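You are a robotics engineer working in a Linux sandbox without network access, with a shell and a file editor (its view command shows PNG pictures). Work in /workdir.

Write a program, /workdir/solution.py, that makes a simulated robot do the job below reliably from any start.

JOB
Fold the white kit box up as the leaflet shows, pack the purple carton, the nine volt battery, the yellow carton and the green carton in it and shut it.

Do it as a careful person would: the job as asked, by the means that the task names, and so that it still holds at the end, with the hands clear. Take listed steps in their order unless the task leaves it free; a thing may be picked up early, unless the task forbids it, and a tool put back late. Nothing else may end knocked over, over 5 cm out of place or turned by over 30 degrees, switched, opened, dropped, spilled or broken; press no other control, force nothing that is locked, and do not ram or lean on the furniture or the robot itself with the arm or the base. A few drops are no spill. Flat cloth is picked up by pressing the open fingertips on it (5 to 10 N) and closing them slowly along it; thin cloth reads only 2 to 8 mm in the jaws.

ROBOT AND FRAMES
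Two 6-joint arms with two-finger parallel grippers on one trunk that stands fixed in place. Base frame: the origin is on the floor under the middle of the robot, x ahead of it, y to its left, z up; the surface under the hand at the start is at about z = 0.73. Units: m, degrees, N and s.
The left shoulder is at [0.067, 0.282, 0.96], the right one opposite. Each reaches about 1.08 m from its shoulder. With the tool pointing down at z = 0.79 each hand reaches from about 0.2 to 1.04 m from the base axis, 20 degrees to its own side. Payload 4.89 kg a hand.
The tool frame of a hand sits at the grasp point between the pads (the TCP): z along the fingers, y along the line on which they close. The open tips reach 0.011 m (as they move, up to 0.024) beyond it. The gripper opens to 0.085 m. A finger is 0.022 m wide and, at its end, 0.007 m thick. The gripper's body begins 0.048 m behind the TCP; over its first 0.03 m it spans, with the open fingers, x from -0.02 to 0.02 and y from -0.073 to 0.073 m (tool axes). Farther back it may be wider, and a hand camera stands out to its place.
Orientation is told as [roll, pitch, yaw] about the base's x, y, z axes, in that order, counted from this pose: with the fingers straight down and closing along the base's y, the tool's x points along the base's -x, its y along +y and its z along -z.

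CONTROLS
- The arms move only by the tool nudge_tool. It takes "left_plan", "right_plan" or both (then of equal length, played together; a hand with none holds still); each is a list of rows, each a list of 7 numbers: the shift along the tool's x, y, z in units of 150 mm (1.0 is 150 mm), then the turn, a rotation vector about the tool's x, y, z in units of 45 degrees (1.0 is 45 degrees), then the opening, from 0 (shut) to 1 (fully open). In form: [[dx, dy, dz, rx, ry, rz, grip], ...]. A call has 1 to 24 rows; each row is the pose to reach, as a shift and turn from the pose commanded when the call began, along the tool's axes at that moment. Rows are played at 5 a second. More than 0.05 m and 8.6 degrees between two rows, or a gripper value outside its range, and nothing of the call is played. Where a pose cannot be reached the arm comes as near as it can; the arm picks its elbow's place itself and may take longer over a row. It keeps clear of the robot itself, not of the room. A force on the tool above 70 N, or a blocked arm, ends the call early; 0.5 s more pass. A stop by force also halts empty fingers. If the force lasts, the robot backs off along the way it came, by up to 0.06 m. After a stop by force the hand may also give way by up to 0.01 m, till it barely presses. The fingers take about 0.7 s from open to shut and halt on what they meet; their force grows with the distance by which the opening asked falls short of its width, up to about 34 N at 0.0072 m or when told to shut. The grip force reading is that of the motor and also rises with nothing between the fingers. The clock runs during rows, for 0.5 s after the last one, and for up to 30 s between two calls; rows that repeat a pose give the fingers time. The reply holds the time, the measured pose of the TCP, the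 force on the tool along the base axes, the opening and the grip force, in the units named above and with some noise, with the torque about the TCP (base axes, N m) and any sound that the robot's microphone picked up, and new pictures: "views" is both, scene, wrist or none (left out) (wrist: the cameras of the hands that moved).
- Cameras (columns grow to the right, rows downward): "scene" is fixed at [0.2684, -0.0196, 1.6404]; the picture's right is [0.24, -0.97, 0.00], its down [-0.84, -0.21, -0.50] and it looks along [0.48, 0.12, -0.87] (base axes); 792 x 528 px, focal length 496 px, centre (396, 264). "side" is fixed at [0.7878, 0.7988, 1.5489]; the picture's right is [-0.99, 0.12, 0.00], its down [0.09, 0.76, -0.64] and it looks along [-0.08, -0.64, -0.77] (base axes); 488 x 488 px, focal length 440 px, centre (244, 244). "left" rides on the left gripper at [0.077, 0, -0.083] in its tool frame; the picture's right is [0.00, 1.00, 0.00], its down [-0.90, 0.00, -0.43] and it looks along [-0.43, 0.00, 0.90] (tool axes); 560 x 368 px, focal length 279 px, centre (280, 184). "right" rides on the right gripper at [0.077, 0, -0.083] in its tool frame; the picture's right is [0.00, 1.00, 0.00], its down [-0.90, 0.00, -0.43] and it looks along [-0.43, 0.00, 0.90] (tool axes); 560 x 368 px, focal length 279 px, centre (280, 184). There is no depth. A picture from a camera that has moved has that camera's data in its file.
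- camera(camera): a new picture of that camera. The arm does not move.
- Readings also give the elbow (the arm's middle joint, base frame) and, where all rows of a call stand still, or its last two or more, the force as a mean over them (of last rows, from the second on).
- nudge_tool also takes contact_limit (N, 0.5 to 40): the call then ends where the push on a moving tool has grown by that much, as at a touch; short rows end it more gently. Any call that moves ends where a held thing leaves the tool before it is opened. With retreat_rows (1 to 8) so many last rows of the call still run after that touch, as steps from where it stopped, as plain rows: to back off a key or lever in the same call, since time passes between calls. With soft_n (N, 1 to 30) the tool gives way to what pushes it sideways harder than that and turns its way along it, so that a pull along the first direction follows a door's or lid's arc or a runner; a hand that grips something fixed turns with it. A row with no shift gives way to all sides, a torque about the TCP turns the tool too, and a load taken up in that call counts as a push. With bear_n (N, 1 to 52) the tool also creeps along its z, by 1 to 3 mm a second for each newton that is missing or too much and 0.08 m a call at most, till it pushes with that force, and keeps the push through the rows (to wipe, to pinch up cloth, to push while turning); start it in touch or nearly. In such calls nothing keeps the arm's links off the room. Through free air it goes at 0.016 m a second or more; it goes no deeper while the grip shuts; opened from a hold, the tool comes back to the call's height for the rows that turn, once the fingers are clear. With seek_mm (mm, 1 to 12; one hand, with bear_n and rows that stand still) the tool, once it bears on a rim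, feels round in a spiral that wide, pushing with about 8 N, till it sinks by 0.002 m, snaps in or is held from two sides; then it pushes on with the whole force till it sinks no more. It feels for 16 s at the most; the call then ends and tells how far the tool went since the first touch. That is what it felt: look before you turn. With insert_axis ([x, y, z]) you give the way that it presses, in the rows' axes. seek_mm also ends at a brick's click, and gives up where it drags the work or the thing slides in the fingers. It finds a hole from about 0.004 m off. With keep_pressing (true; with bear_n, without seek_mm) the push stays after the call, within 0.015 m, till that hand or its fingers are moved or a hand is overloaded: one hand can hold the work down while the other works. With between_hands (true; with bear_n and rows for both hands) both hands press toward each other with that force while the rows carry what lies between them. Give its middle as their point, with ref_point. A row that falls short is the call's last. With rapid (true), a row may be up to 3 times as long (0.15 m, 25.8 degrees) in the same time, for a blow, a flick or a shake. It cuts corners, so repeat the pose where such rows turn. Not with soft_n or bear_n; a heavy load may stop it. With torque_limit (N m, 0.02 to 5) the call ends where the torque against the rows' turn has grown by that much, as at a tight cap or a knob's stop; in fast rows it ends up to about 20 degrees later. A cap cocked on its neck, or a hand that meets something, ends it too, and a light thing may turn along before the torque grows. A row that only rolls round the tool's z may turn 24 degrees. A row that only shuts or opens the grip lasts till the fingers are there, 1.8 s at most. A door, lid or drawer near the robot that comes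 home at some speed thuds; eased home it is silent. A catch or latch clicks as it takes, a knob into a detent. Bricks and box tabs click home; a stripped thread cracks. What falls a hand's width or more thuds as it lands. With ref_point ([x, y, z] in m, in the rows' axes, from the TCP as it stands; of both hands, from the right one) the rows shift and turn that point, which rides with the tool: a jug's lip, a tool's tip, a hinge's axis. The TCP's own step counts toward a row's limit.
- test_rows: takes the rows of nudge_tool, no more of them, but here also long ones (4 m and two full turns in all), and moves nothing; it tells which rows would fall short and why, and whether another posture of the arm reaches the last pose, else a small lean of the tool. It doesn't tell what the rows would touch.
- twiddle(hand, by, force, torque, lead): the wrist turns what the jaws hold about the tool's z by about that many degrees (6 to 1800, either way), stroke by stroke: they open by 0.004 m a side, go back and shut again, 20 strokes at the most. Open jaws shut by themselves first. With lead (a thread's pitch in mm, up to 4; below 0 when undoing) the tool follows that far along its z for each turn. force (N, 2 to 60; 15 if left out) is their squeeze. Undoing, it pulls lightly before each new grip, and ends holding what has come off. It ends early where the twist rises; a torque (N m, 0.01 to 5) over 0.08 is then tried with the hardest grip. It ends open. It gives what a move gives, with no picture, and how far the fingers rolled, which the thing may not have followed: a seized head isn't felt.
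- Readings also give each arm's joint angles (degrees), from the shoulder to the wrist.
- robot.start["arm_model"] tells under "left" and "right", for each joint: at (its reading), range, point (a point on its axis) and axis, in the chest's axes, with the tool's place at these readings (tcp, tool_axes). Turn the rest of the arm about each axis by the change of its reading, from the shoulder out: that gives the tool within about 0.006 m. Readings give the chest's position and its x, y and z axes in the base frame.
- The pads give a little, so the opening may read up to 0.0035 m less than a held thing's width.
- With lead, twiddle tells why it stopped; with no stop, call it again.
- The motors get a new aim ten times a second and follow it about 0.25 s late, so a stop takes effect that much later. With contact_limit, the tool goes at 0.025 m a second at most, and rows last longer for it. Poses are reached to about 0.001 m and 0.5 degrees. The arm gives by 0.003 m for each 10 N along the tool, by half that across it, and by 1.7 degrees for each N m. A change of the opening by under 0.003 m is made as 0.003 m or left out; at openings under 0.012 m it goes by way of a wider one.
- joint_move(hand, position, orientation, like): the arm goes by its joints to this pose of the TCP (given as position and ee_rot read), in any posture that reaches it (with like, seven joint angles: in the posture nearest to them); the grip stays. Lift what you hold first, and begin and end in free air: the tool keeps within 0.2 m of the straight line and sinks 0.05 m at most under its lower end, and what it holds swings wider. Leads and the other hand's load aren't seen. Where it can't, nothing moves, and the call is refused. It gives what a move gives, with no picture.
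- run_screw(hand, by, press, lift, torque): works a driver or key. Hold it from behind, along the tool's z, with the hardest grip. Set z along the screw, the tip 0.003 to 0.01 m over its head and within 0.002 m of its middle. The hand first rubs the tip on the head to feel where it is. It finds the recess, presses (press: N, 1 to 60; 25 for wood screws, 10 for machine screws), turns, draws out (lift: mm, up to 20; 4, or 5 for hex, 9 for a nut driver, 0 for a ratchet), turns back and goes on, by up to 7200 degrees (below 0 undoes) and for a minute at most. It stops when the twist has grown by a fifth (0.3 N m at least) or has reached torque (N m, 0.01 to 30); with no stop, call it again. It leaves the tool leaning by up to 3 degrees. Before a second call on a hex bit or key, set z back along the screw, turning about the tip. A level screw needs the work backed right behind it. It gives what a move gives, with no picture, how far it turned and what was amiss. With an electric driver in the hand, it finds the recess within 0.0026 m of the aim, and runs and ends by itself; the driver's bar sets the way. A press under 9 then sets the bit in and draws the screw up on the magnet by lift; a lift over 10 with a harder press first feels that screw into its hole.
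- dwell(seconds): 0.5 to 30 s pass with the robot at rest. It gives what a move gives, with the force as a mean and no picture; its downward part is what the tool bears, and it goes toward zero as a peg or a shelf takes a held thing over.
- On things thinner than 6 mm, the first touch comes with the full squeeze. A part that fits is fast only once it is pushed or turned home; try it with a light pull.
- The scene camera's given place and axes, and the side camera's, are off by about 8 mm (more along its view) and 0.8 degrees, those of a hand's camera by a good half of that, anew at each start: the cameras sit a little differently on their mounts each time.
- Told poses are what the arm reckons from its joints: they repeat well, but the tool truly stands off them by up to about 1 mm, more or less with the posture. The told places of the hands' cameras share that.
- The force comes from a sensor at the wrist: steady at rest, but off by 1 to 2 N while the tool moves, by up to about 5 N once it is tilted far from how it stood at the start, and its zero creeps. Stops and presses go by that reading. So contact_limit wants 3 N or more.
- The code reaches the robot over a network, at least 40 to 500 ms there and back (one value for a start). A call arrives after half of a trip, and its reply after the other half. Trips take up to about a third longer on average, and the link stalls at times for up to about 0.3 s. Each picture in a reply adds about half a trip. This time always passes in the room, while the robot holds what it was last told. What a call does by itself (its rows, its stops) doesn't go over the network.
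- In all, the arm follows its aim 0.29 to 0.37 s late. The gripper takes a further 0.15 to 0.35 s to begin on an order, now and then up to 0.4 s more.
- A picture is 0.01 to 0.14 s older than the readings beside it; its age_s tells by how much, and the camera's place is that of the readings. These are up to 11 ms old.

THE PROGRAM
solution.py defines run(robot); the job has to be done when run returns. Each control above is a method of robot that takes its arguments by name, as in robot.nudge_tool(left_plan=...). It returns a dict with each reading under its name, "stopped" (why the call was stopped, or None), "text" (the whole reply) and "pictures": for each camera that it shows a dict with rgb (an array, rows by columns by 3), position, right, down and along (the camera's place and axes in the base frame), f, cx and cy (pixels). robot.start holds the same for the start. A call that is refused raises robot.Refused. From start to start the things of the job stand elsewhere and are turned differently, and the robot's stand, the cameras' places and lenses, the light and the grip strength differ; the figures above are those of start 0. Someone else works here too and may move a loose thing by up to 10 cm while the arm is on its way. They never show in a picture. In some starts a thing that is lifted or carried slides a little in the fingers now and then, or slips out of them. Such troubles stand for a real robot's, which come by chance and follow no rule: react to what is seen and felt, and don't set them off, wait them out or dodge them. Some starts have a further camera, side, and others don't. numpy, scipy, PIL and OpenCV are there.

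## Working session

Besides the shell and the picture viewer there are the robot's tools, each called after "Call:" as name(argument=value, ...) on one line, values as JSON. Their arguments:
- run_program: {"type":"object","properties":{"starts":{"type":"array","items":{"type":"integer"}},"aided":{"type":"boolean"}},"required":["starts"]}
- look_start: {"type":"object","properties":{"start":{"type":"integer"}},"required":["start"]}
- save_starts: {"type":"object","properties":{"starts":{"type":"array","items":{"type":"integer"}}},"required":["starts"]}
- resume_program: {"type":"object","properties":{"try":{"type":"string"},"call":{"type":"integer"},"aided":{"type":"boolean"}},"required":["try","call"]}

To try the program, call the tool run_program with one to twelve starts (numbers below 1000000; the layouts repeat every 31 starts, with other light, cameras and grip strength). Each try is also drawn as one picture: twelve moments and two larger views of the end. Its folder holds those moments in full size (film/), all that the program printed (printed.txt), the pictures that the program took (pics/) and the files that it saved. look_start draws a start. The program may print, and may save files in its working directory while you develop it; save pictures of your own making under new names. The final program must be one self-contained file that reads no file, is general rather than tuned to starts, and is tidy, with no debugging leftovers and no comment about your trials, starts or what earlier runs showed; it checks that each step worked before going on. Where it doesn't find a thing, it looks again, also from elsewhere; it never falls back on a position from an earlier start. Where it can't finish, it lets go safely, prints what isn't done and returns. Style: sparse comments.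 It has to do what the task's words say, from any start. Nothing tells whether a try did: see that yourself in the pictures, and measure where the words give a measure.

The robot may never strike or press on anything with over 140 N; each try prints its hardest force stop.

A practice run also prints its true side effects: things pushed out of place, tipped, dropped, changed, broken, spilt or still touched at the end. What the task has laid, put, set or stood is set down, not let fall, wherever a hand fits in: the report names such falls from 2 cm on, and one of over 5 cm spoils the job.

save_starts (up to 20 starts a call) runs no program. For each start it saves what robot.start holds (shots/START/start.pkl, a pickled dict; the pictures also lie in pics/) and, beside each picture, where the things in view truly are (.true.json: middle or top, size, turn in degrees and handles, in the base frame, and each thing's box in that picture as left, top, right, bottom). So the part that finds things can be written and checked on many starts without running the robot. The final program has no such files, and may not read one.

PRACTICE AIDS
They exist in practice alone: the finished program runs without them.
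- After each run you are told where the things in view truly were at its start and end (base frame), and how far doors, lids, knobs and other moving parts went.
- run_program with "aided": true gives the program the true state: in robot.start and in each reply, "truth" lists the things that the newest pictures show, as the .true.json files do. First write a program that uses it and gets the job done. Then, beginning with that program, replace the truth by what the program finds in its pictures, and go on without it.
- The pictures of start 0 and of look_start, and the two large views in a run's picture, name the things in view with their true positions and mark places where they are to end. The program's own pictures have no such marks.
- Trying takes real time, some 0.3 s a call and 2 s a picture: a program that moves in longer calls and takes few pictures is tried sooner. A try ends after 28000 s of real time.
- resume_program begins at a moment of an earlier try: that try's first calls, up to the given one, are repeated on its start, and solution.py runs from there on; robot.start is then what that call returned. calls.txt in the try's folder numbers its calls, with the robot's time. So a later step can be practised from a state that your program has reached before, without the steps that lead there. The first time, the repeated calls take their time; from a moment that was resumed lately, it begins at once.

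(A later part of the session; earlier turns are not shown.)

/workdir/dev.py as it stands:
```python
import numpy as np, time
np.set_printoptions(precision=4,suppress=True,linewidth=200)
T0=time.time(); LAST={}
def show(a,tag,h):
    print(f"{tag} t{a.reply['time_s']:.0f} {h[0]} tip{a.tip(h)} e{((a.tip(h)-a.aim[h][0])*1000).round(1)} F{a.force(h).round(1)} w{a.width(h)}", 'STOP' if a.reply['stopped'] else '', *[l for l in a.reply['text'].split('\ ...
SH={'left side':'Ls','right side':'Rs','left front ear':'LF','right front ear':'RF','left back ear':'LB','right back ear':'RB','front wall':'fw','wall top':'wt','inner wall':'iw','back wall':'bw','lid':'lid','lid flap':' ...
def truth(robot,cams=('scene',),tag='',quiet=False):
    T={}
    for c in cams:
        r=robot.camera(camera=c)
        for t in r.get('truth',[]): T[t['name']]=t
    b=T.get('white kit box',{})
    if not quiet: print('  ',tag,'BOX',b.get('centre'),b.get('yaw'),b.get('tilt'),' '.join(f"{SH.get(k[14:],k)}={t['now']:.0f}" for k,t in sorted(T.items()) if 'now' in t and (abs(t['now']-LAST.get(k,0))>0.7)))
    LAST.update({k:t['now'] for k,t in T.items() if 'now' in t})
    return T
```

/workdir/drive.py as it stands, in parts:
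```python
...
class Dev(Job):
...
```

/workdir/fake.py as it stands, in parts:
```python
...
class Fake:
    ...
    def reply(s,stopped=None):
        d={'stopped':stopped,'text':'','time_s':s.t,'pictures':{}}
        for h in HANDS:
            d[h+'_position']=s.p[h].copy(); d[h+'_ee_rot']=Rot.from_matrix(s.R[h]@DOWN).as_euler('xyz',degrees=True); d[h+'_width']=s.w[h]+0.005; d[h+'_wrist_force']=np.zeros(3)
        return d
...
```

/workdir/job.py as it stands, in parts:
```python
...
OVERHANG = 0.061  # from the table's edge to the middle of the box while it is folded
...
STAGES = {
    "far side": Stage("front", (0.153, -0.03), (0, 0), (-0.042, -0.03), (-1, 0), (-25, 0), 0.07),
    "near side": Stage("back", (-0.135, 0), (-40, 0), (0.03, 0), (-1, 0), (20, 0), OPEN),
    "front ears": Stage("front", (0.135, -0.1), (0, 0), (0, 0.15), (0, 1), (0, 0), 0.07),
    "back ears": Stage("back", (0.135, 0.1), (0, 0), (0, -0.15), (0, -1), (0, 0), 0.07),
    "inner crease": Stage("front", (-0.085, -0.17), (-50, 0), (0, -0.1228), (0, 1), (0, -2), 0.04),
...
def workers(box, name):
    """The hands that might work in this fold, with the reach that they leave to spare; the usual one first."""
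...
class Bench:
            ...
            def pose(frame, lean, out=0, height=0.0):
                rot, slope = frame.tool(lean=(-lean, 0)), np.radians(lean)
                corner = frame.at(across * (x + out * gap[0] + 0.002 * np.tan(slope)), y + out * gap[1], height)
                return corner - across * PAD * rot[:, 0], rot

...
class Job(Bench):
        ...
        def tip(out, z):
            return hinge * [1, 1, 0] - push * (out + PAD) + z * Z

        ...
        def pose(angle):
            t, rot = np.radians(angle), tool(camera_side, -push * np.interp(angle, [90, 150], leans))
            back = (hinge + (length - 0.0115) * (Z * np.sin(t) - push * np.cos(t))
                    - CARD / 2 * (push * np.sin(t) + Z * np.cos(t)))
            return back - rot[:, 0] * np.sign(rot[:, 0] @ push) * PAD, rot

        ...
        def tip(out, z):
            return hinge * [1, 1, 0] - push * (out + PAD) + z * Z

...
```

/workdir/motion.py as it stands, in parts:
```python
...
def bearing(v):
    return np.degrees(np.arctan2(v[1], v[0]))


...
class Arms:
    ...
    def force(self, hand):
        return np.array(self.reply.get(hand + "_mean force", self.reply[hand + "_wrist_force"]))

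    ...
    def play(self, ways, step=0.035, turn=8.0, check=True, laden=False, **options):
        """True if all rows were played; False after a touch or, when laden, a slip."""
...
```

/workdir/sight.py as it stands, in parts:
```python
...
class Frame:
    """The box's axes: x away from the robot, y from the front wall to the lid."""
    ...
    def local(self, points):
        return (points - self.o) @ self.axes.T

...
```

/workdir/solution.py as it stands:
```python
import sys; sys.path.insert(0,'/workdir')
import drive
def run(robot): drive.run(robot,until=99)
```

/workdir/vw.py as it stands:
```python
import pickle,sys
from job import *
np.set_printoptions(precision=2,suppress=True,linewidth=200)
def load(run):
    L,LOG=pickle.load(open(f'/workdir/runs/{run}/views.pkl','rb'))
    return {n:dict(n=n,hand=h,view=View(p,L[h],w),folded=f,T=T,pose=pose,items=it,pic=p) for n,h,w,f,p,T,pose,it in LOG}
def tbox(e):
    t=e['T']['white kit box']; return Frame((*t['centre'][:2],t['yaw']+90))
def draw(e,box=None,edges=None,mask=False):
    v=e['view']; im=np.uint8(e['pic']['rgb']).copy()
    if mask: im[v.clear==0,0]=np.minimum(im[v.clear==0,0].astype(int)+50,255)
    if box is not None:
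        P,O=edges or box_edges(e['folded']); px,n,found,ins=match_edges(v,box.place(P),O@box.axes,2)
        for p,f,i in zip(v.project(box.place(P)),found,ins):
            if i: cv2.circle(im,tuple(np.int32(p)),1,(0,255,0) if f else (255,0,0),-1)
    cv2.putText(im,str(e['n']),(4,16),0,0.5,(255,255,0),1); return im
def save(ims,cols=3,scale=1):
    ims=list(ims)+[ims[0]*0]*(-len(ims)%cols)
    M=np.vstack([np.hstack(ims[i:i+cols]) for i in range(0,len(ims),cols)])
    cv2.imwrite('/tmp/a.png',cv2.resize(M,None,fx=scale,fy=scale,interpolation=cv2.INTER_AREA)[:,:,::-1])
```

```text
truly, at the end (base frame, m): white kit box middle [0.679, -0.064, 0.731], turned 0.0 degrees; purple carton middle [0.64, -0.038, 0.741], turned 180.0 degrees; white kit box inside top [0.679, -0.062, 0.733], turned 0.0 degrees; nine volt battery middle [0.641, -0.098, 0.742], turned -1.0 degrees; yellow carton middle [0.717, -0.094, 0.743], turned 0.0 degrees; green carton middle [0.714, -0.036, 0.742], turned 0.0 degrees; white kit box wall top middle [0.679, -0.142, 0.779], turned to 92.9 degrees (shut 90.0, open 0.0); white kit box left front ear middle [0.621, -0.142, 0.756], turned to 89.6 degrees (shut 90.0, open 0.0); white kit box front wall middle [0.679, -0.146, 0.756], turned to 89.4 degrees (shut 90.0, open 0.0); white kit box inner wall middle [0.679, -0.138, 0.756], turned to 86.2 degrees (shut 90.0, open 0.0); white kit box lid flap middle [0.679, -0.134, 0.753], turned to 85.3 degrees (shut 90.0, open 0.0); white kit box right front ear middle [0.736, -0.142, 0.756], turned to 89.6 degrees (shut 90.0, open 0.0); white kit box left side middle [0.593, -0.063, 0.756], turned to 89.7 degrees (shut 90.0, open 0.0); white kit box lid middle [0.679, -0.057, 0.776], turned to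 94.4 degrees (shut 90.0, open 0.0); white kit box left lid wing middle [0.599, -0.059, 0.758], turned to 95.7 degrees (shut 90.0, open 0.0); white kit box right lid wing middle [0.758, -0.06, 0.758], turned to 100.3 degrees (shut 90.0, open 0.0)
truly, parts that move: white kit box left lid wing turns from 90 (shut) to 0 (open) degrees: 0 at the start, 0 to 160.6 on the way, 95.7 at the end; white kit box inner wall turns from 90 (shut) to 0 (open) degrees: 0 at the start, 0 to 125.6 on the way, 86.2 at the end; white kit box right front ear turns from 90 (shut) to 0 (open) degrees: -0 at the start, -70.3 to 152.7 on the way, 89.6 at the end; white kit box wall top turns from 90 (shut) to 0 (open) degrees: -0 at the start, -0 to 95.2 on the way, 92.9 at the end; white kit box left back ear turns from 90 (shut) to 0 (open) degrees: 0 at the start, -71.5 to 162.6 on the way, 93.4 at the end; white kit box front wall turns from 90 (shut) to 0 (open) degrees: -0 at the start, -1.1 to 90.6 on the way, 89.4 at the end; white kit box lid turns from 90 (shut) to 0 (open) degrees: 0 at the start, -0.3 to 94.4 on the way, 94.4 at the end; white kit box lid flap turns from 90 (shut) to 0 (open) degrees: 0 at the start, 0 to 102.7 on the way, 85.3 at the end
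ended at step 20 True

start 194: the program ran to its end; ended at 1031 s after 459 calls; force stops 0; side effects: none; picture: runs/055_start194/film.png
truly, at the start (base frame, m): white kit box middle [0.814, -0.147, 0.731], turned 26.0 degrees; purple carton middle [0.737, 0.322, 0.738], turned -6.0 degrees; white kit box inside top [0.813, -0.146, 0.733], turned 26.0 degrees; nine volt battery middle [0.749, 0.218, 0.739], turned -87.0 degrees; yellow carton middle [0.71, -0.387, 0.74], turned -59.0 degrees; green carton middle [0.888, -0.378, 0.739], turned 151.0 degrees; white kit box lid flap middle [0.681, 0.124, 0.731], turned to 0.0 degrees (shut 90.0, open 0.0); white kit box lid middle [0.723, 0.038, 0.731], turned to -0.0 degrees (shut 90.0, open 0.0); white kit box left side middle [0.715, -0.196, 0.731], turned to 0.0 degrees (shut 90.0, open 0.0); white kit box left front ear middle [0.762, -0.292, 0.731], turned to -0.0 degrees (shut 90.0, open 0.0); white kit box left lid wing middle [0.632, -0.004, 0.731], turned to 0.0 degrees (shut 90.0, open 0.0); white kit box right lid wing middle [0.812, 0.085, 0.731], turned to 0.0 degrees (shut 90.0, open 0.0); white kit box left back ear middle [0.669, -0.101, 0.731], turned to 0.0 degrees (shut 90.0, open 0.0); white kit box back wall middle [0.768, -0.052, 0.731], turned to -0.0 degrees (shut 90.0, open 0.0); white kit box front wall middle [0.861, -0.242, 0.731], turned to -0.0 degrees (shut 90.0, open 0.0); white kit box wall top middle [0.873, -0.267, 0.731], turned to -0.0 degrees (shut 90.0, open 0.0)
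truly, at the end (base frame, m): white kit box middle [0.728, -0.071, 0.731], turned 0.0 degrees; purple carton middle [0.69, -0.045, 0.741], turned 0.0 degrees; white kit box inside top [0.728, -0.069, 0.733], turned 0.0 degrees; nine volt battery middle [0.69, -0.105, 0.742], turned 0.0 degrees; yellow carton middle [0.764, -0.101, 0.743], turned 0.0 degrees; green carton middle [0.764, -0.044, 0.742], turned -180.0 degrees; white kit box wall top middle [0.728, -0.149, 0.779], turned to 93.0 degrees (shut 90.0, open 0.0); white kit box left front ear middle [0.671, -0.149, 0.756], turned to 89.6 degrees (shut 90.0, open 0.0); white kit box front wall middle [0.728, -0.153, 0.756], turned to 89.4 degrees (shut 90.0, open 0.0); white kit box inner wall middle [0.728, -0.146, 0.756], turned to 86.2 degrees (shut 90.0, open 0.0); white kit box lid flap middle [0.728, -0.141, 0.753], turned to 85.3 degrees (shut 90.0, open 0.0); white kit box right front ear middle [0.786, -0.149, 0.756], turned to 89.6 degrees (shut 90.0, open 0.0); white kit box left side middle [0.641, -0.071, 0.756], turned to 89.8 degrees (shut 90.0, open 0.0); white kit box lid middle [0.728, -0.064, 0.776], turned to 94.5 degrees (shut 90.0, open 0.0); white kit box left lid wing middle [0.648, -0.067, 0.758], turned to 95.2 degrees (shut 90.0, open 0.0); white kit box right lid wing middle [0.807, -0.066, 0.758], turned to 99.0 degrees (shut 90.0, open 0.0)
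truly, parts that move: white kit box lid flap turns from 90 (shut) to 0 (open) degrees: 0 at the start, 0 to 104.1 on the way, 85.3 at the end; white kit box lid turns from 90 (shut) to 0 (open) degrees: -0 at the start, -0.4 to 94.5 on the way, 94.5 at the end; white kit box left side turns from 90 (shut) to 0 (open) degrees: 0 at the start, 0 to 157.5 on the way, 89.8 at the end; white kit box left front ear turns from 90 (shut) to 0 (open) degrees: -0 at the start, -68.1 to 152.2 on the way, 89.6 at the end; white kit box left lid wing turns from 90 (shut) to 0 (open) degrees: 0 at the start, -0.5 to 160.2 on the way, 95.2 at the end; white kit box right lid wing turns from 90 (shut) to 0 (open) degrees: 0 at the start, 0 to 166.5 on the way, 99 at the end; white kit box left back ear turns from 90 (shut) to 0 (open) degrees: 0 at the start, -68 to 163.5 on the way, 93.7 at the end; white kit box back wall turns from 90 (shut) to 0 (open) degrees: -0 at the start, -1.9 to 91.2 on the way, 88 at the end
ended at step 20 True

start 226: the program ran to its end; ended at 1119 s after 458 calls; force stops 0; side effects: none; picture: runs/055_start226/film.png
truly, at the start (base frame, m): white kit box middle [0.768, -0.161, 0.731], turned 19.0 degrees; purple carton middle [0.997, 0.217, 0.738], turned -39.0 degrees; white kit box inside top [0.767, -0.159, 0.733], turned 19.0 degrees; nine volt battery middle [0.885, 0.217, 0.739], turned 149.0 degrees; yellow carton middle [0.764, -0.413, 0.74], turned 150.0 degrees; green carton middle [0.858, -0.412, 0.739], turned -78.0 degrees; white kit box lid flap middle [0.671, 0.125, 0.731], turned to 0.0 degrees (shut 90.0, open 0.0); white kit box lid middle [0.701, 0.034, 0.731], turned to -0.0 degrees (shut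 90.0, open 0.0); white kit box left lid wing middle [0.605, 0.005, 0.731], turned to 0.0 degrees (shut 90.0, open 0.0); white kit box left side middle [0.663, -0.196, 0.731], turned to 0.0 degrees (shut 90.0, open 0.0); white kit box left front ear middle [0.697, -0.298, 0.731], turned to -0.0 degrees (shut 90.0, open 0.0); white kit box right lid wing middle [0.796, 0.07, 0.731], turned to 0.0 degrees (shut 90.0, open 0.0); white kit box left back ear middle [0.629, -0.097, 0.731], turned to 0.0 degrees (shut 90.0, open 0.0); white kit box back wall middle [0.734, -0.061, 0.731], turned to -0.0 degrees (shut 90.0, open 0.0); white kit box front wall middle [0.801, -0.261, 0.731], turned to -0.0 degrees (shut 90.0, open 0.0); white kit box right back ear middle [0.838, -0.026, 0.731], turned to 0.0 degrees (shut 90.0, open 0.0)
truly, at the end (base frame, m): white kit box middle [0.729, -0.064, 0.731], turned 0.0 degrees; purple carton middle [0.69, -0.038, 0.741], turned 0.0 degrees; white kit box inside top [0.729, -0.062, 0.733], turned 0.0 degrees; nine volt battery middle [0.687, -0.097, 0.742], turned -180.0 degrees; yellow carton middle [0.764, -0.094, 0.743], turned 180.0 degrees; green carton middle [0.764, -0.036, 0.742], turned 179.0 degrees; white kit box wall top middle [0.729, -0.142, 0.779], turned to 92.9 degrees (shut 90.0, open 0.0); white kit box left front ear middle [0.672, -0.142, 0.756], turned to 89.6 degrees (shut 90.0, open 0.0); white kit box front wall middle [0.729, -0.146, 0.756], turned to 89.4 degrees (shut 90.0, open 0.0); white kit box inner wall middle [0.729, -0.139, 0.756], turned to 86.2 degrees (shut 90.0, open 0.0); white kit box lid flap middle [0.729, -0.134, 0.753], turned to 85.5 degrees (shut 90.0, open 0.0); white kit box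 right front ear middle [0.787, -0.142, 0.756], turned to 89.6 degrees (shut 90.0, open 0.0); white kit box left side middle [0.643, -0.064, 0.756], turned to 89.8 degrees (shut 90.0, open 0.0); white kit box lid middle [0.729, -0.057, 0.776], turned to 94.3 degrees (shut 90.0, open 0.0); white kit box left lid wing middle [0.649, -0.06, 0.758], turned to 95.4 degrees (shut 90.0, open 0.0); white kit box right lid wing middle [0.808, -0.06, 0.758], turned to 100.2 degrees (shut 90.0, open 0.0)
truly, parts that move: white kit box lid flap turns from 90 (shut) to 0 (open) degrees: 0 at the start, 0 to 104.1 on the way, 85.5 at the end; white kit box lid turns from 90 (shut) to 0 (open) degrees: -0 at the start, -0.5 to 94.3 on the way, 94.3 at the end; white kit box left lid wing turns from 90 (shut) to 0 (open) degrees: 0 at the start, -0.6 to 160.3 on the way, 95.4 at the end; white kit box left side turns from 90 (shut) to 0 (open) degrees: 0 at the start, 0 to 158.6 on the way, 89.8 at the end; white kit box left front ear turns from 90 (shut) to 0 (open) degrees: -0 at the start, -71.5 to 152.7 on the way, 89.6 at the end; white kit box right lid wing turns from 90 (shut) to 0 (open) degrees: 0 at the start, 0 to 168.4 on the way, 100.2 at the end; white kit box left back ear turns from 90 (shut) to 0 (open) degrees: 0 at the start, -71.4 to 163.1 on the way, 93.6 at the end; white kit box back wall turns from 90 (shut) to 0 (open) degrees: -0 at the start, -1.7 to 91.3 on the way, 88.2 at the end
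ended at step 20 True

start 258: the program ran to its end; ended at 1147 s after 495 calls; force stops 0; side effects: none; picture: runs/055_start258/film.png
truly, at the start (base frame, m): white kit box middle [0.757, 0.058, 0.731], turned -13.0 degrees; purple carton middle [0.632, 0.333, 0.738], turned 162.0 degrees; white kit box inside top [0.757, 0.06, 0.733], turned -13.0 degrees; nine volt battery middle [0.764, 0.438, 0.739], turned 97.0 degrees; yellow carton middle [0.762, -0.197, 0.74], turned 49.0 degrees; green carton middle [0.861, -0.171, 0.739], turned 79.0 degrees; white kit box left lid wing middle [0.707, 0.285, 0.731], turned to 0.0 degrees (shut 90.0, open 0.0); white kit box lid flap middle [0.826, 0.352, 0.731], turned to 0.0 degrees (shut 90.0, open 0.0); white kit box lid middle [0.804, 0.259, 0.731], turned to 0.0 degrees (shut 90.0, open 0.0); white kit box left back ear middle [0.673, 0.186, 0.731], turned to 0.0 degrees (shut 90.0, open 0.0); white kit box left front ear middle [0.625, -0.021, 0.731], turned to -0.0 degrees (shut 90.0, open 0.0); white kit box back wall middle [0.781, 0.161, 0.731], turned to -0.0 degrees (shut 90.0, open 0.0); white kit box right lid wing middle [0.902, 0.239, 0.731], turned to 0.0 degrees (shut 90.0, open 0.0); white kit box inner wall middle [0.72, -0.098, 0.731], turned to 0.0 degrees (shut 90.0, open 0.0); white kit box wall top middle [0.726, -0.072, 0.731], turned to -0.0 degrees (shut 90.0, open 0.0); white kit box front wall middle [0.733, -0.045, 0.731], turned to -0.0 degrees (shut 90.0, open 0.0)
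truly, at the end (base frame, m): white kit box middle [0.681, -0.065, 0.731], turned 0.0 degrees; purple carton middle [0.643, -0.039, 0.741], turned -180.0 degrees; white kit box inside top [0.681, -0.063, 0.733], turned 0.0 degrees; nine volt battery middle [0.639, -0.099, 0.742], turned 179.0 degrees; yellow carton middle [0.716, -0.095, 0.743], turned 0.0 degrees; green carton middle [0.716, -0.038, 0.742], turned -1.0 degrees; white kit box wall top middle [0.681, -0.144, 0.779], turned to 92.7 degrees (shut 90.0, open 0.0); white kit box left front ear middle [0.624, -0.144, 0.756], turned to 89.6 degrees (shut 90.0, open 0.0); white kit box front wall middle [0.681, -0.147, 0.756], turned to 89.4 degrees (shut 90.0, open 0.0); white kit box inner wall middle [0.681, -0.14, 0.756], turned to 86.5 degrees (shut 90.0, open 0.0); white kit box lid flap middle [0.681, -0.136, 0.753], turned to 85.4 degrees (shut 90.0, open 0.0); white kit box right front ear middle [0.738, -0.144, 0.756], turned to 89.6 degrees (shut 90.0, open 0.0); white kit box left side middle [0.595, -0.065, 0.756], turned to 89.8 degrees (shut 90.0, open 0.0); white kit box lid middle [0.681, -0.059, 0.776], turned to 94.4 degrees (shut 90.0, open 0.0); white kit box left lid wing middle [0.601, -0.061, 0.758], turned to 95.6 degrees (shut 90.0, open 0.0); white kit box right lid wing middle [0.76, -0.061, 0.758], turned to 99.9 degrees (shut 90.0, open 0.0)
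truly, parts that move: white kit box left lid wing turns from 90 (shut) to 0 (open) degrees: 0 at the start, 0 to 160.7 on the way, 95.6 at the end; white kit box lid flap turns from 90 (shut) to 0 (open) degrees: 0 at the start, 0 to 104.9 on the way, 85.4 at the end; white kit box lid turns from 90 (shut) to 0 (open) degrees: 0 at the start, -0.4 to 94.4 on the way, 94.4 at the end; white kit box left back ear turns from 90 (shut) to 0 (open) degrees: 0 at the start, -72.5 to 164.7 on the way, 94.3 at the end; white kit box left front ear turns from 90 (shut) to 0 (open) degrees: -0 at the start, -72.5 to 154.1 on the way, 89.6 at the end; white kit box back wall turns from 90 (shut) to 0 (open) degrees: -0 at the start, -1.8 to 91.2 on the way, 88.1 at the end; white kit box right lid wing turns from 90 (shut) to 0 (open) degrees: 0 at the start, 0 to 167.9 on the way, 99.9 at the end; white kit box inner wall turns from 90 (shut) to 0 (open) degrees: 0 at the start, 0 to 125.2 on the way, 86.5 at the end
ended at step 20 True

start 292: the program ran to its end; ended at 1167 s after 500 calls; force stops 0; side effects: none; picture: runs/055_start292/film.png
truly, at the start (base frame, m): white kit box middle [0.761, -0.006, 0.731], turned -31.0 degrees; purple carton middle [0.857, 0.376, 0.738], turned -141.0 degrees; white kit box inside top [0.762, -0.004, 0.733], turned -31.0 degrees; nine volt battery middle [0.718, 0.317, 0.739], turned 83.0 degrees; yellow carton middle [0.714, -0.307, 0.74], turned 34.0 degrees; green carton middle [0.857, -0.254, 0.739], turned 98.0 degrees; white kit box left back ear middle [0.719, 0.141, 0.731], turned to 0.0 degrees (shut 90.0, open 0.0); white kit box inner wall middle [0.679, -0.144, 0.731], turned to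 0.0 degrees (shut 90.0, open 0.0); white kit box left lid wing middle [0.781, 0.226, 0.731], turned to 0.0 degrees (shut 90.0, open 0.0); white kit box wall top middle [0.693, -0.12, 0.731], turned to -0.0 degrees (shut 90.0, open 0.0); white kit box left side middle [0.665, 0.051, 0.731], turned to 0.0 degrees (shut 90.0, open 0.0); white kit box front wall middle [0.707, -0.097, 0.731], turned to -0.0 degrees (shut 90.0, open 0.0); white kit box right front ear middle [0.801, -0.154, 0.731], turned to -0.0 degrees (shut 90.0, open 0.0); white kit box left front ear middle [0.611, -0.042, 0.731], turned to -0.0 degrees (shut 90.0, open 0.0); white kit box back wall middle [0.814, 0.085, 0.731], turned to -0.0 degrees (shut 90.0, open 0.0); white kit box lid middle [0.866, 0.172, 0.731], turned to 0.0 degrees (shut 90.0, open 0.0)
truly, at the end (base frame, m): white kit box middle [0.682, -0.033, 0.731], turned 0.0 degrees; purple carton middle [0.643, -0.007, 0.741], turned -180.0 degrees; white kit box inside top [0.682, -0.031, 0.733], turned 0.0 degrees; nine volt battery middle [0.641, -0.068, 0.742], turned 180.0 degrees; yellow carton middle [0.718, -0.064, 0.743], turned 0.0 degrees; green carton middle [0.716, -0.006, 0.742], turned 0.0 degrees; white kit box wall top middle [0.682, -0.112, 0.779], turned to 93.0 degrees (shut 90.0, open 0.0); white kit box left front ear middle [0.624, -0.112, 0.756], turned to 89.6 degrees (shut 90.0, open 0.0); white kit box front wall middle [0.682, -0.115, 0.756], turned to 89.4 degrees (shut 90.0, open 0.0); white kit box inner wall middle [0.682, -0.108, 0.756], turned to 86.2 degrees (shut 90.0, open 0.0); white kit box lid flap middle [0.682, -0.104, 0.753], turned to 85.3 degrees (shut 90.0, open 0.0); white kit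 box right front ear middle [0.739, -0.112, 0.756], turned to 89.6 degrees (shut 90.0, open 0.0); white kit box left side middle [0.595, -0.033, 0.756], turned to 89.7 degrees (shut 90.0, open 0.0); white kit box lid middle [0.682, -0.027, 0.776], turned to 94.5 degrees (shut 90.0, open 0.0); white kit box left lid wing middle [0.601, -0.029, 0.758], turned to 95.5 degrees (shut 90.0, open 0.0); white kit box right lid wing middle [0.761, -0.029, 0.758], turned to 99.6 degrees (shut 90.0, open 0.0)
truly, parts that move: white kit box left back ear turns from 90 (shut) to 0 (open) degrees: 0 at the start, -70 to 163.7 on the way, 93.5 at the end; white kit box inner wall turns from 90 (shut) to 0 (open) degrees: 0 at the start, 0 to 124.1 on the way, 86.2 at the end; white kit box left lid wing turns from 90 (shut) to 0 (open) degrees: 0 at the start, 0 to 160.6 on the way, 95.5 at the end; white kit box wall top turns from 90 (shut) to 0 (open) degrees: -0 at the start, -0 to 95.2 on the way, 93 at the end; white kit box left side turns from 90 (shut) to 0 (open) degrees: 0 at the start, 0 to 158.1 on the way, 89.7 at the end; white kit box front wall turns from 90 (shut) to 0 (open) degrees: -0 at the start, -0.9 to 90.6 on the way, 89.4 at the end; white kit box right front ear turns from 90 (shut) to 0 (open) degrees: -0 at the start, -69.1 to 150.9 on the way, 89.6 at the end; white kit box left front ear turns from 90 (shut) to 0 (open) degrees: -0 at the start, -70 to 151.7 on the way, 89.6 at the end
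ended at step 20 True
```

```bash
cd /workdir; nproc
cat > build.py <<'E'
import re
head='''"""Folds a kit box from its flat blank, packs four things in it and shuts it.

Only the wrist cameras are used. The blank is slid to the table's edge, so that a finger gets under its near side;
one hand holds it down while the other overfolds each panel far enough for it to spring back to about upright.
"""
import re
from collections import namedtuple
from itertools import combinations, product

import cv2
import numpy as np
from scipy.optimize import least_squares, minimize
from scipy.spatial.transform import Rotation
'''
body=[re.sub(r'(?m)^(import|from) .*\n','',open(f).read()).strip('\n') for f in ('motion.py','sight.py','job.py')]
open('solution.py','w').write(head+'\n'+'\n\n\n'.join(body)+'\n')
E
for s in 32 64 97 129 161 194 226 258 292; do echo == $s $(grep -c pull runs/055_start$s/log.txt) $(grep -c tow runs/055_start$s/log.txt); grep -E 'Trying|INSPECT|inspected|MISS|Draw|  no |short' runs/055_start$s/log.txt | cut -c1-190 | uniq -c | head -12; done; sed -n '/^\[0\]/,/^Trying/p' runs/055_start0/log.txt | cut -c1-110
```

```text
2
== 32 1 3
== 64 2 4
      1   INSPECT purple carton
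      1   inspected purp [0.69, -0.032] err[-0.9  0.2  0.5] -0 tilt0/0
== 97 1 3
== 129 2 4
== 161 1 3
== 194 2 3
== 226 2 3
== 258 2 3
== 292 3 4
      1 Trying to fold the inner wall: the inner wall did not latch.
[0] find the box and the things to pack ok call 23 t43 F2 
  no [0.56, 0.06] near side left row 5 (row 5: the arm would meet the robot's body; short by 0.
  no [0.57, 0.07] near side left row 5 (row 5: the arm would meet the robot's body; short by 0.
  no [0.57, 0.08] near side left row 5 (row 5: the arm would meet the robot's body; short by 0.
  no [0.58, 0.08] inner crease left row 4, 5, 6 (row 4: the arm would meet the robot's body; short
  no [0.59, 0.09] inner crease left row 4, 5, 6 (row 4: the arm would meet the robot's body; short
  no [0.59, 0.1] inner crease left row 4, 5, 6 (row 4: the arm would meet the robot's body; short
  no [0.6, 0.1] inner crease left row 4, 5, 6 (row 4: the arm would meet the robot's body; short
  no [0.61, 0.11] inner crease left row 4, 5, 6 (row 4: the arm would meet the robot's body; short
  no [0.62, 0.12] inner crease left row 4, 5, 6 (row 4: the arm would meet the robot's body; short
  no [0.62, 0.13] inner crease left row 4, 5, 6 (row 4: the arm would meet the robot's body; short
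  no [0.63, 0.13] inner crease left row 4, 5 (row 4: the arm would meet the robot's body; short by
  no [0.64, 0.14] inner crease left row 5 (row 5: the arm would meet the robot's body; short by 0.
  no [0.64, 0.15] inner crease left row 5 (row 5: the arm would meet the robot's body; short by 0.
  no [0.65, 0.15] inner crease left row 5 (row 5: the arm would meet the robot's body; short by 0.
  no [0.66, 0.16] inner crease left row 5 (row 5: the arm would meet the robot's body; short by 0.
  no [0.66, 0.17] inner crease left row 5 (row 5: the arm would meet the robot's body; short by 0.
  no [0.67, 0.18] inner crease left row 5 (row 5: the arm would meet the robot's body; short by 0.
  no [0.71, 0.21] front wall right  row 3 (row 3: the arm would meet the other arm; short by 0.09
  no [0.71, 0.22] front wall right  row 3, 4 (row 3: the arm would meet the other arm; short by 0
Trying to choose where to fold: no place at the table's edge is within reach of both arms.
```

```bash
cd /workdir; cat > /tmp/t.py <<'E'
import sys; sys.path.insert(0,'/workdir')
from vw import *
_,_,S,_=pickle.load(open('runs/055_start0/state1.pkl','rb')); table=S['table']; box=S['box']
yaw = bearing(table.along * np.sign(table.along @ box.y)); print(yaw,table.edge,table.end)
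for along in np.arange(table.end + 0.10, table.end + 0.6, 0.03):
    home = Frame((*((table.edge + OVERHANG) * table.inward + along * table.along)[:2], yaw))
    print(round(along-table.end,2),home.pose[:2],' '.join(f"{n[:2]+n.split()[-1][:2]}:"+'/'.join(f"{h[0]}{s*1000:.0f}" for s,h in workers(home,n)) for n in STAGES))
E
python /tmp/t.py; grep -B3 -A14 'did not latch' runs/055_start292/log.txt | cut -c1-190
```

```text
45.0 0.2899028236639085 0.20930602632000606
0.1 [ 0.47 -0.03] fasi:r15/l-157 nesi:l15/r-242 frea:r15/l-212 baea:l15/r-21 incr:l15/r-117 frwa:r15/l15 inwa:r15/l-2 fawi:r15/l-148 newi:l15/r-233 flfl:l15/r-117 baba:l15/r-276
0.13 [ 0.49 -0.01] fasi:r15/l-157 nesi:l15/r-242 frea:r15/l-212 baea:l15/r-21 incr:l15/r-117 frwa:r15/l15 inwa:r15/l-2 fawi:r15/l-148 newi:l15/r-233 flfl:l15/r-117 baba:l15/r-276
0.16 [0.51 0.01] fasi:r15/l-157 nesi:l15/r-242 frea:r15/l-212 baea:l15/r-21 incr:l15/r-117 frwa:r15/l15 inwa:r15/l-2 fawi:r15/l-148 newi:l15/r-233 flfl:l15/r-117 baba:l15/r-276
0.19 [0.53 0.03] fasi:r15/l-157 nesi:l15/r-242 frea:r15/l-212 baea:l15/r-21 incr:l15/r-117 frwa:r15/l15 inwa:r15/l-2 fawi:r15/l-148 newi:l15/r-233 flfl:l15/r-117 baba:l15/r-276
0.22 [0.55 0.06] fasi:r15/l-157 nesi:l15/r-242 frea:r15/l-212 baea:l15/r-21 incr:l15/r-117 frwa:r15/l15 inwa:r15/l-2 fawi:r9/l-148 newi:l11/r-233 flfl:l15/r-117 baba:l15/r-276
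0.25 [0.57 0.08] fasi:r15/l-157 nesi:l15/r-242 frea:r15/l-212 baea:l15/r-21 incr:l15/r-117 frwa:r15/l15 inwa:r15/l-2 fawi:r-21/l-148 newi:l-18/r-233 flfl:l15/r-130 baba:l15/r-276
0.28 [0.59 0.1 ] fasi:r15/l-157 nesi:l15/r-242 frea:r15/l-212 baea:l15/r-21 incr:l15/r-117 frwa:r15/l15 inwa:r15/l-2 fawi:r-51/l-148 newi:l-48/r-233 flfl:l15/r-160 baba:l15/r-276
0.31 [0.62 0.12] fasi:r15/l-157 nesi:l15/r-242 frea:r15/l-212 baea:l15/r-21 incr:l15/r-117 frwa:r15/l-3 inwa:r15/l-3 fawi:r-81/l-148 newi:l-78/r-233 flfl:l15/r-190 baba:l15/r-276
0.34 [0.64 0.14] fasi:r15/l-157 nesi:l15/r-242 frea:r15/l-212 baea:l15/r-21 incr:l15/r-117 frwa:r15/l-33 inwa:r15/l-33 fawi:r-111/l-148 newi:l-108/r-233 flfl:l15/r-220 baba:l15/r-276
0.37 [0.66 0.16] fasi:r15/l-157 nesi:l15/r-242 frea:r15/l-212 baea:l15/r-21 incr:l15/r-117 frwa:r15/l-63 inwa:r15/l-63 fawi:r-141/l-148 newi:l-138/r-233 flfl:l-3/r-251 baba:l15/r-276
0.4 [0.68 0.18] fasi:r15/l-157 nesi:l15/r-242 frea:r15/l-212 baea:l15/r-50 incr:l15/r-117 frwa:r15/l-94 inwa:r15/l-94 fawi:l-169/r-171 newi:l-168/r-233 flfl:l-33/r-281 baba:l15/r-276
0.43 [0.7 0.2] fasi:r15/l-157 nesi:l15/r-242 frea:r15/l-212 baea:l15/r-80 incr:l15/r-117 frwa:r15/l-124 inwa:r15/l-124 fawi:l-199/r-201 newi:l-198/r-233 flfl:l-64/r-311 baba:l15/r-276
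0.46 [0.72 0.23] fasi:r15/l-157 nesi:l-9/r-242 frea:r15/l-212 baea:l15/r-110 incr:l15/r-117 frwa:r15/l-154 inwa:r15/l-154 fawi:l-229/r-230 newi:l-228/r-255 flfl:l-94/r-341 baba:l15/r-276
0.49 [0.74 0.25] fasi:r-13/l-157 nesi:l-38/r-242 frea:r15/l-212 baea:l15/r-140 incr:l15/r-117 frwa:r15/l-184 inwa:r15/l-184 fawi:l-259/r-260 newi:l-258/r-284 flfl:l-124/r-371 baba:l15/r-276
0.52 [0.76 0.27] fasi:r-43/l-157 nesi:l-68/r-242 frea:r15/l-212 baea:l15/r-170 incr:l15/r-117 frwa:r13/l-215 inwa:r14/l-215 fawi:l-289/r-290 newi:l-288/r-313 flfl:l-154/r-401 baba:l8/r-276
0.55 [0.79 0.29] fasi:r-73/l-157 nesi:l-98/r-242 frea:r-0/l-241 baea:l15/r-200 incr:l15/r-117 frwa:r-16/l-245 inwa:r-16/l-245 fawi:l-319/r-320 newi:l-318/r-343 flfl:l-185/r-432 baba:l-23/r-276
0.58 [0.81 0.31] fasi:r-103/l-157 nesi:l-128/r-242 frea:r-30/l-271 baea:l3/r-230 incr:l14/r-117 frwa:r-44/l-275 inwa:r-46/l-275 fawi:l-349/r-350 newi:l-348/r-372 flfl:l-215/r-462 baba:l-53/r-276
  pinched 0.0124 fw=90 iw=124 LF=90 Ls=87 RF=90 Rs=87 wt=48
  bear 40 [ 55.9 -79.9  53.6] [-7.1  9.5 29.6] iw=119 wt=60
  bear 25 [ 57.3 -80.8  52.8] [-1.7  4.2 25.9] iw=107 wt=70
Trying to fold the inner wall: the inner wall did not latch.
    216 nudge t509.8 l[ 57.  -74.3  74.9] F[-5.1  5.  38.7] w0 r[-42.5 -80.5  48.7] F[ 0.3 -0.7  0. ] w30
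    217 nudge t513.0 l[ 57.2 -72.5  75. ] F[-1.5  3.6 24.3] w0 r[-42.2 -80.5  48.4] F[ 0.1 -0.7 -0.1] w30
    219 nudge t516.9 l[ -2.1 107.7 110.8] F[0.9 0.8 0.9] w0 r[-41.9 -80.3  48.3] F[0.6 0.1 1.4] w30
    220 nudge t519.9 l[ -2.3 107.8 111. ] F[1.2 1.2 0.7] w0 r[   0.3 -144.9   67.8] F[-2.1 -1.1  6.1] w9
    221 nudge t522.6 l[ -2.2 107.7 110.9] F[1.4 1.2 0.8] w0 r[  0.8 -97.   65.2] F[ 0.1 -3.6  4.2] w9
    222 nudge t523.8 l[ -2.1 107.7 111. ] F[0.9 1.4 0.4] w0 r[  -0.3 -144.6   64.9] F[-1.   1.2  3.9] w9
    iw=120 Ls=89 wt=60
  #227 loc2 ag1.00 err[ 0.8 -0. ] 0.4 off[ -0.5 -94. ] 17.4 fw=52 iw=72 LF=87 RF=87 Rs=89 wt=39
  tow
  #235 loc2 ag0.97 err[1.  0.5] 0.2 off[-0.8 -0.4] 0.2 
  #239 loc1 ag0.24 err[-23.3  -8.7] 6.3 off[22.5 10.4] 6.3 
  pinched 0.0092 fw=91 iw=121 LF=90 RF=90 wt=59
  bear 40 [ 55.4 -80.6  53.8] [-6.5  8.9 30.1] iw=117 wt=62
  bear 25 [ 56.5 -81.9  50.6] [-1.6  4.3 26.1] iw=85 wt=95 252: click, click
```

```bash
cd /workdir; for d in runs/05[45]_start*; do echo $(basename $d) $(grep -E '^\[(6|7)\]' $d/log.txt | sed 's/.* F[0-9]*//' | tr '\n' '|') $(grep -E 'pinched|bear (40|25)' $d/log.txt | head -3 | sed -E 's/\[[^]]*\] \[[^]]*\]//; s/(LF|RF|Ls|Rs|LB|RB)=[0-9]+//g; s/[0-9]+: click/c/g' | tr -s ' \n' ' ') $(grep -A0 -E 'hook' $d/log.txt | head -2 | sed -E 's/(LF|RF|Ls|Rs|LB|RB)=[0-9]+//g' | tr -s ' \n' ' '); done; sed -n '/^\[5\]/,/pinched/p' runs/055_start292/log.txt | cut -c1-160
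```

```text
054_start0
054_start11 | | pinched 0.0095 fw=91 iw=122 wt=57 bear 40 iw=118 wt=62 bear 25 iw=85 wt=95 c, click hook iw=40 --
054_start20 | | pinched 0.0104 fw=91 iw=122 wt=55 bear 40 iw=118 wt=62 bear 25 iw=85 wt=95 c, click hook iw=40 --
054_start21 | | pinched 0.0125 fw=90 iw=124 wt=48 bear 40 iw=118 wt=62 bear 25 iw=85 wt=95 c, click hook iw=42 --
054_start26 | | pinched 0.0115 fw=91 iw=124 wt=49 bear 40 iw=119 wt=61 bear 25 iw=85 wt=95 c, click hook iw=40 --
054_start38 | | pinched 0.0115 fw=91 iw=124 wt=51 bear 40 iw=119 wt=61 bear 25 iw=86 wt=94 c, click hook iw=42 --
054_start43 | | pinched 0.0123 fw=90 iw=124 wt=48 bear 40 iw=119 wt=61 bear 25 iw=86 wt=95 c, click hook iw=41 --
054_start50 | | pinched 0.01 fw=91 iw=123 wt=54 bear 40 iw=119 wt=61 bear 25 bw=-2 iw=86 wt=94 c, click hook iw=40 --
055_start0
055_start129 | | pinched 0.0121 fw=91 iw=124 wt=50 bear 40 iw=118 wt=61 bear 25 iw=86 wt=95 c, click hook iw=41 --
055_start161 | | pinched 0.0092 fw=91 iw=122 wt=57 bear 40 iw=119 wt=60 bear 25 iw=85 wt=95 c, click hook iw=41 --
055_start194 | | pinched 0.0158 fw=90 iw=124 wt=39 bear 40 iw=118 wt=61 bear 25 iw=85 wt=95 c, click hook iw=39 --
055_start226 | | pinched 0.0109 fw=91 iw=124 wt=51 bear 40 iw=119 wt=61 bear 25 iw=85 wt=95 c, click hook iw=39 --
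055_start258 | | pinched 0.0101 fw=91 iw=123 wt=55 bear 40 iw=118 wt=61 bear 25 iw=86 wt=95 c, click hook iw=41 --
055_start292 | | pinched 0.0124 fw=90 iw=124 wt=48 bear 40 iw=119 wt=60 bear 25 iw=107 wt=70 hook iw=40 --
055_start32 | | pinched 0.0106 fw=91 iw=123 wt=52 bear 40 iw=118 wt=61 bear 25 bw=-2 iw=85 wt=95 c, click hook iw=40 --
055_start64 | | pinched 0.0091 fw=91 iw=122 wt=57 bear 40 iw=119 wt=60 bear 25 iw=86 wt=94 c, click hook iw=41 --
055_start97 | | pinched 0.0101 fw=91 iw=123 wt=56 bear 40 iw=118 wt=61 bear 25 iw=85 wt=95 c, click hook iw=42 --
[5] fold the back ears ok call 167 t387 F37 LB=97 RB=97
  #170 loc2 ag0.90 err[ 0.6 -0.2] -0.1 off[0.6 0.3] -0.1 
  #174 loc1 ag0.75 err[ 0.2 -0.1] -0.1 off[1.  0.3] -0.1 
  hook iw=40
[6] fold the inner crease ok call 181 t424 F37 
  #184 loc2 ag0.97 err[ 0.5 -0.1] 0.0 off[1.7 0.3] 0.0 
  #188 loc1 ag0.28 err[20.9 -0.6] -4.9 off[-17.5   1.5] -4.9 
  hook fw=46 LF=81 Ls=84 RF=81 Rs=84
[7] fold the front wall ok call 195 t461 F35 
  #198 loc2 ag0.97 err[ 1.3 -0.5] -0.1 off[ 3.9 -2.4] 0.9 
  #202 loc1 ag0.30 err[32.8  1.9] -7.8 off[-27.5  -0.8] -6.8 
  pinched 0.0124 fw=90 iw=124 LF=90 Ls=87 RF=90 Rs=87 wt=48
```

```bash
cd /workdir; sed -n '208,222p' runs/055_start292/calls.txt | cut -c1-260; echo; sed -n '245,256p' runs/055_start292/calls.txt | cut -c1-260; grep -E '^\[8\]' runs/055_start*/log.txt | cut -c1-220
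```

```text
208 494.6 s nudge_tool
209 494.7 s camera
210 496.5 s nudge_tool
211 498.3 s nudge_tool
212 501.7 s nudge_tool
213 504.8 s nudge_tool
214 505.0 s camera
215 507.2 s nudge_tool
216 509.8 s nudge_tool
217 513.0 s nudge_tool
218 513.1 s camera
219 516.9 s nudge_tool
220 519.9 s nudge_tool
221 522.6 s nudge_tool
222 523.8 s nudge_tool

245 581.5 s nudge_tool
246 581.6 s camera
247 582.9 s nudge_tool
248 584.6 s nudge_tool
249 588.0 s nudge_tool
250 591.1 s nudge_tool
251 591.4 s camera
252 593.6 s nudge_tool
253 597.1 s nudge_tool
254 600.3 s nudge_tool
255 600.4 s camera
256 604.3 s nudge_tool
runs/055_start129/log.txt:[8] fold the inner wall ok call 243 t605 F42 
runs/055_start161/log.txt:[8] fold the inner wall ok call 206 t565 F41 wt=93
runs/055_start194/log.txt:[8] fold the inner wall ok call 219 t500 F42 
runs/055_start226/log.txt:[8] fold the inner wall ok call 193 t499 F40 wt=93
runs/055_start258/log.txt:[8] fold the inner wall ok call 254 t588 F42 wt=93
runs/055_start292/log.txt:[8] fold the inner wall ok call 261 t618 F41 
runs/055_start32/log.txt:[8] fold the inner wall ok call 206 t512 F40 bw=-0 wt=93
runs/055_start64/log.txt:[8] fold the inner wall ok call 244 t603 F41 
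runs/055_start97/log.txt:[8] fold the inner wall ok call 185 t534 F41 
```

```bash
cd /workdir; cat > solution.py <<'E'
import sys; sys.path.insert(0,'/workdir')
import drive
class D(drive.Dev):
    def latch(s,h):
        a=s.arms; play=a.play
        def p(ways,*k,**o):
            r=play(ways,*k,**o); print('   play',list(ways),r,[ (s.box.local(a.aim[x][0])*1000,s.box.local(a.tip(x))*1000,a.force(x)) for x in [h]],a.reply['stopped'],a.reply['text'][:150].replace('\n',' ')); return r
        a.play=p
        try: drive.Dev.latch(s,h)
        finally: a.play=play
def run(robot): drive.run(robot,'/workdir/runs/055_start292/state8.pkl',until=9,cls=D)
E
grep '^\[7\]' runs/055_start292/log.txt
```

```text
[7] fold the front wall ok call 195 t461 F35 
```

Call:
resume_program(try="055_start292", call=195, aided=true)

```text
start 292: the program ran to its end; ended at 531 s after 29 calls; force stops 0; side effects: none; picture: runs/056_start292/film.png
truly, at the start (base frame, m): white kit box middle [0.761, -0.006, 0.731], turned -31.0 degrees; purple carton middle [0.857, 0.376, 0.738], turned -141.0 degrees; white kit box inside top [0.762, -0.004, 0.733], turned -31.0 degrees; nine volt battery middle [0.718, 0.317, 0.739], turned 83.0 degrees; yellow carton middle [0.714, -0.307, 0.74], turned 34.0 degrees; green carton middle [0.857, -0.254, 0.739], turned 98.0 degrees; white kit box left back ear middle [0.719, 0.141, 0.731], turned to 0.0 degrees (shut 90.0, open 0.0); white kit box inner wall middle [0.679, -0.144, 0.731], turned to 0.0 degrees (shut 90.0, open 0.0); white kit box left lid wing middle [0.781, 0.226, 0.731], turned to 0.0 degrees (shut 90.0, open 0.0); white kit box wall top middle [0.693, -0.12, 0.731], turned to -0.0 degrees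 (shut 90.0, open 0.0); white kit box left side middle [0.665, 0.051, 0.731], turned to 0.0 degrees (shut 90.0, open 0.0); white kit box front wall middle [0.707, -0.097, 0.731], turned to -0.0 degrees (shut 90.0, open 0.0); white kit box right front ear middle [0.801, -0.154, 0.731], turned to -0.0 degrees (shut 90.0, open 0.0); white kit box left front ear middle [0.611, -0.042, 0.731], turned to -0.0 degrees (shut 90.0, open 0.0); white kit box back wall middle [0.814, 0.085, 0.731], turned to -0.0 degrees (shut 90.0, open 0.0); white kit box lid middle [0.866, 0.172, 0.731], turned to 0.0 degrees (shut 90.0, open 0.0)
truly, at the end (base frame, m): white kit box middle [0.66, -0.103, 0.732], turned 12.0 degrees; purple carton middle [0.857, 0.376, 0.738], turned -141.0 degrees; white kit box inside top [0.66, -0.102, 0.733], turned 12.0 degrees; nine volt battery middle [0.717, 0.373, 0.739], turned 83.0 degrees; yellow carton middle [0.714, -0.307, 0.74], turned 34.0 degrees; green carton middle [0.857, -0.254, 0.739], turned 98.0 degrees; white kit box inner wall middle [0.679, -0.19, 0.783], turned to 71.6 degrees (shut 90.0, open 0.0); white kit box left front ear middle [0.621, -0.194, 0.756], turned to 86.6 degrees (shut 90.0, open 0.0); white kit box wall top middle [0.684, -0.212, 0.773], turned to 39.0 degrees (shut 90.0, open 0.0); white kit box lid middle [0.617, 0.098, 0.732], turned to -0.0 degrees (shut 90.0, open 0.0); white kit box right back ear middle [0.703, -0.017, 0.756], turned to 96.1 degrees (shut 90.0, open 0.0); white kit box front wall middle [0.68, -0.198, 0.751], turned to 52.1 degrees (shut 90.0, open 0.0); white kit box left side middle [0.575, -0.122, 0.756], turned to 89.0 degrees (shut 90.0, open 0.0); white kit box back wall middle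 [0.638, 0.0, 0.732], turned to 0.0 degrees (shut 90.0, open 0.0); white kit box right lid wing middle [0.714, 0.123, 0.732], turned to 0.6 degrees (shut 90.0, open 0.0); white kit box left back ear middle [0.586, -0.042, 0.756], turned to 96.6 degrees (shut 90.0, open 0.0)
truly, parts that move: white kit box left back ear turns from 90 (shut) to 0 (open) degrees: 0 at the start, -70 to 163.7 on the way, 96.6 at the end; white kit box inner wall turns from 90 (shut) to 0 (open) degrees: 0 at the start, 0 to 124.3 on the way, 71.6 at the end; white kit box left lid wing turns from 90 (shut) to 0 (open) degrees: 0 at the start, 0 to 0 on the way, -0 at the end; white kit box wall top turns from 90 (shut) to 0 (open) degrees: -0 at the start, -0 to 70.3 on the way, 39 at the end; white kit box left side turns from 90 (shut) to 0 (open) degrees: 0 at the start, 0 to 158.1 on the way, 89 at the end; white kit box front wall turns from 90 (shut) to 0 (open) degrees: -0 at the start, -0.9 to 90.7 on the way, 52.1 at the end; white kit box right front ear turns from 90 (shut) to 0 (open) degrees: -0 at the start, -69.1 to 150.9 on the way, 90 at the end; white kit box left front ear turns from 90 (shut) to 0 (open) degrees: -0 at the start, -70 to 151.7 on the way, 86.6 at the end
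ended at step 8 True
```

```bash
cd /workdir; cut -c1-330 runs/056_start292/log.txt
```

```text
  #198 loc2 ag0.97 err[ 1.3 -0.5] -0.1 off[ 4.  -2.3] 0.9 fw=46 iw=40 LF=81 Ls=84 RF=81
  #202 loc1 ag0.35 err[ 4.4 -1.7] -1.0 off[ 0.8 -1.1] 0.0 LB=97 RB=97 Rs=84
  pinched 0.0112 fw=91 iw=124 LF=90 Ls=87 RF=90 Rs=87 wt=52
   play ['left'] True [(array([-35. , -78.7,  28. ]), array([-34.8, -78.7,  28. ]), array([-0.2, -0.1, -0.3]))] None time_s: 498.5 left_position: [0.6551, -0.0036, 0.853] left_ee_rot: [-0.2, -27.3, -89.5] left_wrist_force: [0.6, 1.6, 0.7] left_mean force: [0.58, 1.53
   play ['left'] True [(array([-35. , -78.7,  28. ]), array([-34.8, -78.7,  28. ]), array([-0.2, -0.1, -0.3]))] None time_s: 498.5 left_position: [0.6551, -0.0036, 0.853] left_ee_rot: [-0.2, -27.3, -89.5] left_wrist_force: [0.6, 1.6, 0.7] left_mean force: [0.58, 1.53
   play ['left'] True [(array([-35. , -78.7,  28. ]), array([-34.8, -78.8,  28. ]), array([ 0.1,  0.1, -0.3]))] None time_s: 501.8 left_position: [0.711, -0.1012, 0.8133] left_ee_rot: [0.0, -19.9, -89.2] left_wrist_force: [0.6, 1.7, 1.1] left_mean force: [0.8, 1.44, 
   play ['left'] True [(array([-35. , -78.7,  28. ]), array([-34. , -79.7,  27.5]), array([ 2.6, -2.5, -1.6]))] None time_s: 505.0 left_position: [0.7116, -0.1036, 0.8063] left_ee_rot: [0.3, -20.4, -89.4] left_wrist_force: [-9.6, 11.3, 38.7] left_mean force: [-7.03, 
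  bear 40 [ 55.9 -80.2  54.1] [-7.   9.4 29.9] iw=119 wt=61
   play ['right'] True [(array([-35. , -78.7,  12. ]), array([-33.4, -79.6,  27.3]), array([-2.4, -5.8, 33. ]))] None time_s: 507.4 left_position: [0.7121, -0.1036, 0.806] left_ee_rot: [0.6, -20.4, -89.5] left_wrist_force: [-5.5, 10.8, 36.3] left_mean force: [-5.94, 1
   play ['right'] True [(array([-35.3, -78.7,  12.6]), array([-33.5, -80. ,  27.7]), array([ 0.5, -1. ,  0.3]))] None time_s: 510.0 left_position: [0.7127, -0.1056, 0.8055] left_ee_rot: [0.6, -20.8, -89.5] left_wrist_force: [-5.2, 5.4, 37.0] left_mean force: [-5.5, 6.
   play ['left'] True [(array([-35.3, -78.7,  12.6]), array([-33.5, -80. ,  27.6]), array([ 0.5, -0.8,  0. ]))] None time_s: 513.1 left_position: [0.713, -0.1049, 0.8055] left_ee_rot: [0.5, -20.5, -89.4] left_wrist_force: [-1.7, 4.1, 24.7] left_mean force: [-1.87, 4.
  bear 25 [ 57.3 -81.6  53.3] [-1.9  4.2 25.9] iw=108 wt=70
   play ['left'] True [(array([-35.3, -78.7,  12.6]), array([-33.1, -80. ,  27.6]), array([ 0.8, -0.3,  1.3]))] None time_s: 517.1 left_position: [0.6505, 0.0751, 0.8405] left_ee_rot: [0.0, -19.9, -89.2] left_wrist_force: [0.9, 1.0, 0.7] left_mean force: [0.84, 1.02,
   play ['right'] True [(array([  -0., -145.,   42.]), array([   0.4, -145.3,   41.7]), array([ 0.1, -1. ,  0.3]))] None time_s: 520.9 left_position: [0.6506, 0.0751, 0.8405] left_ee_rot: [0.0, -19.9, -89.2] left_wrist_force: [0.9, 0.7, 0.9] left_mean force: [0.87, 0.83,
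   play ['right'] True [(array([ -0., -96.,  42.]), array([ -0.9, -95.9,  42.2]), array([ 0. , -0.8, -0.8]))] None time_s: 523.7 left_position: [0.6506, 0.0751, 0.8405] left_ee_rot: [0.0, -19.9, -89.2] left_wrist_force: [0.9, 0.9, 0.9] left_mean force: [0.87, 0.82,
   play ['right'] True [(array([  -0., -145.,   42.]), array([  -0.3, -144.6,   42.8]), array([0.5, 0.1, 0.2]))] None time_s: 524.9 left_position: [0.6506, 0.0749, 0.8406] left_ee_rot: [0.0, -19.9, -89.2] left_wrist_force: [0.5, 1.1, 1.1] left_torque: [-0.1, 0.08, 0.0
[8] fold the inner wall ok call 224 t531 F41 fw=52 iw=72 LF=87 Ls=89 wt=39
```

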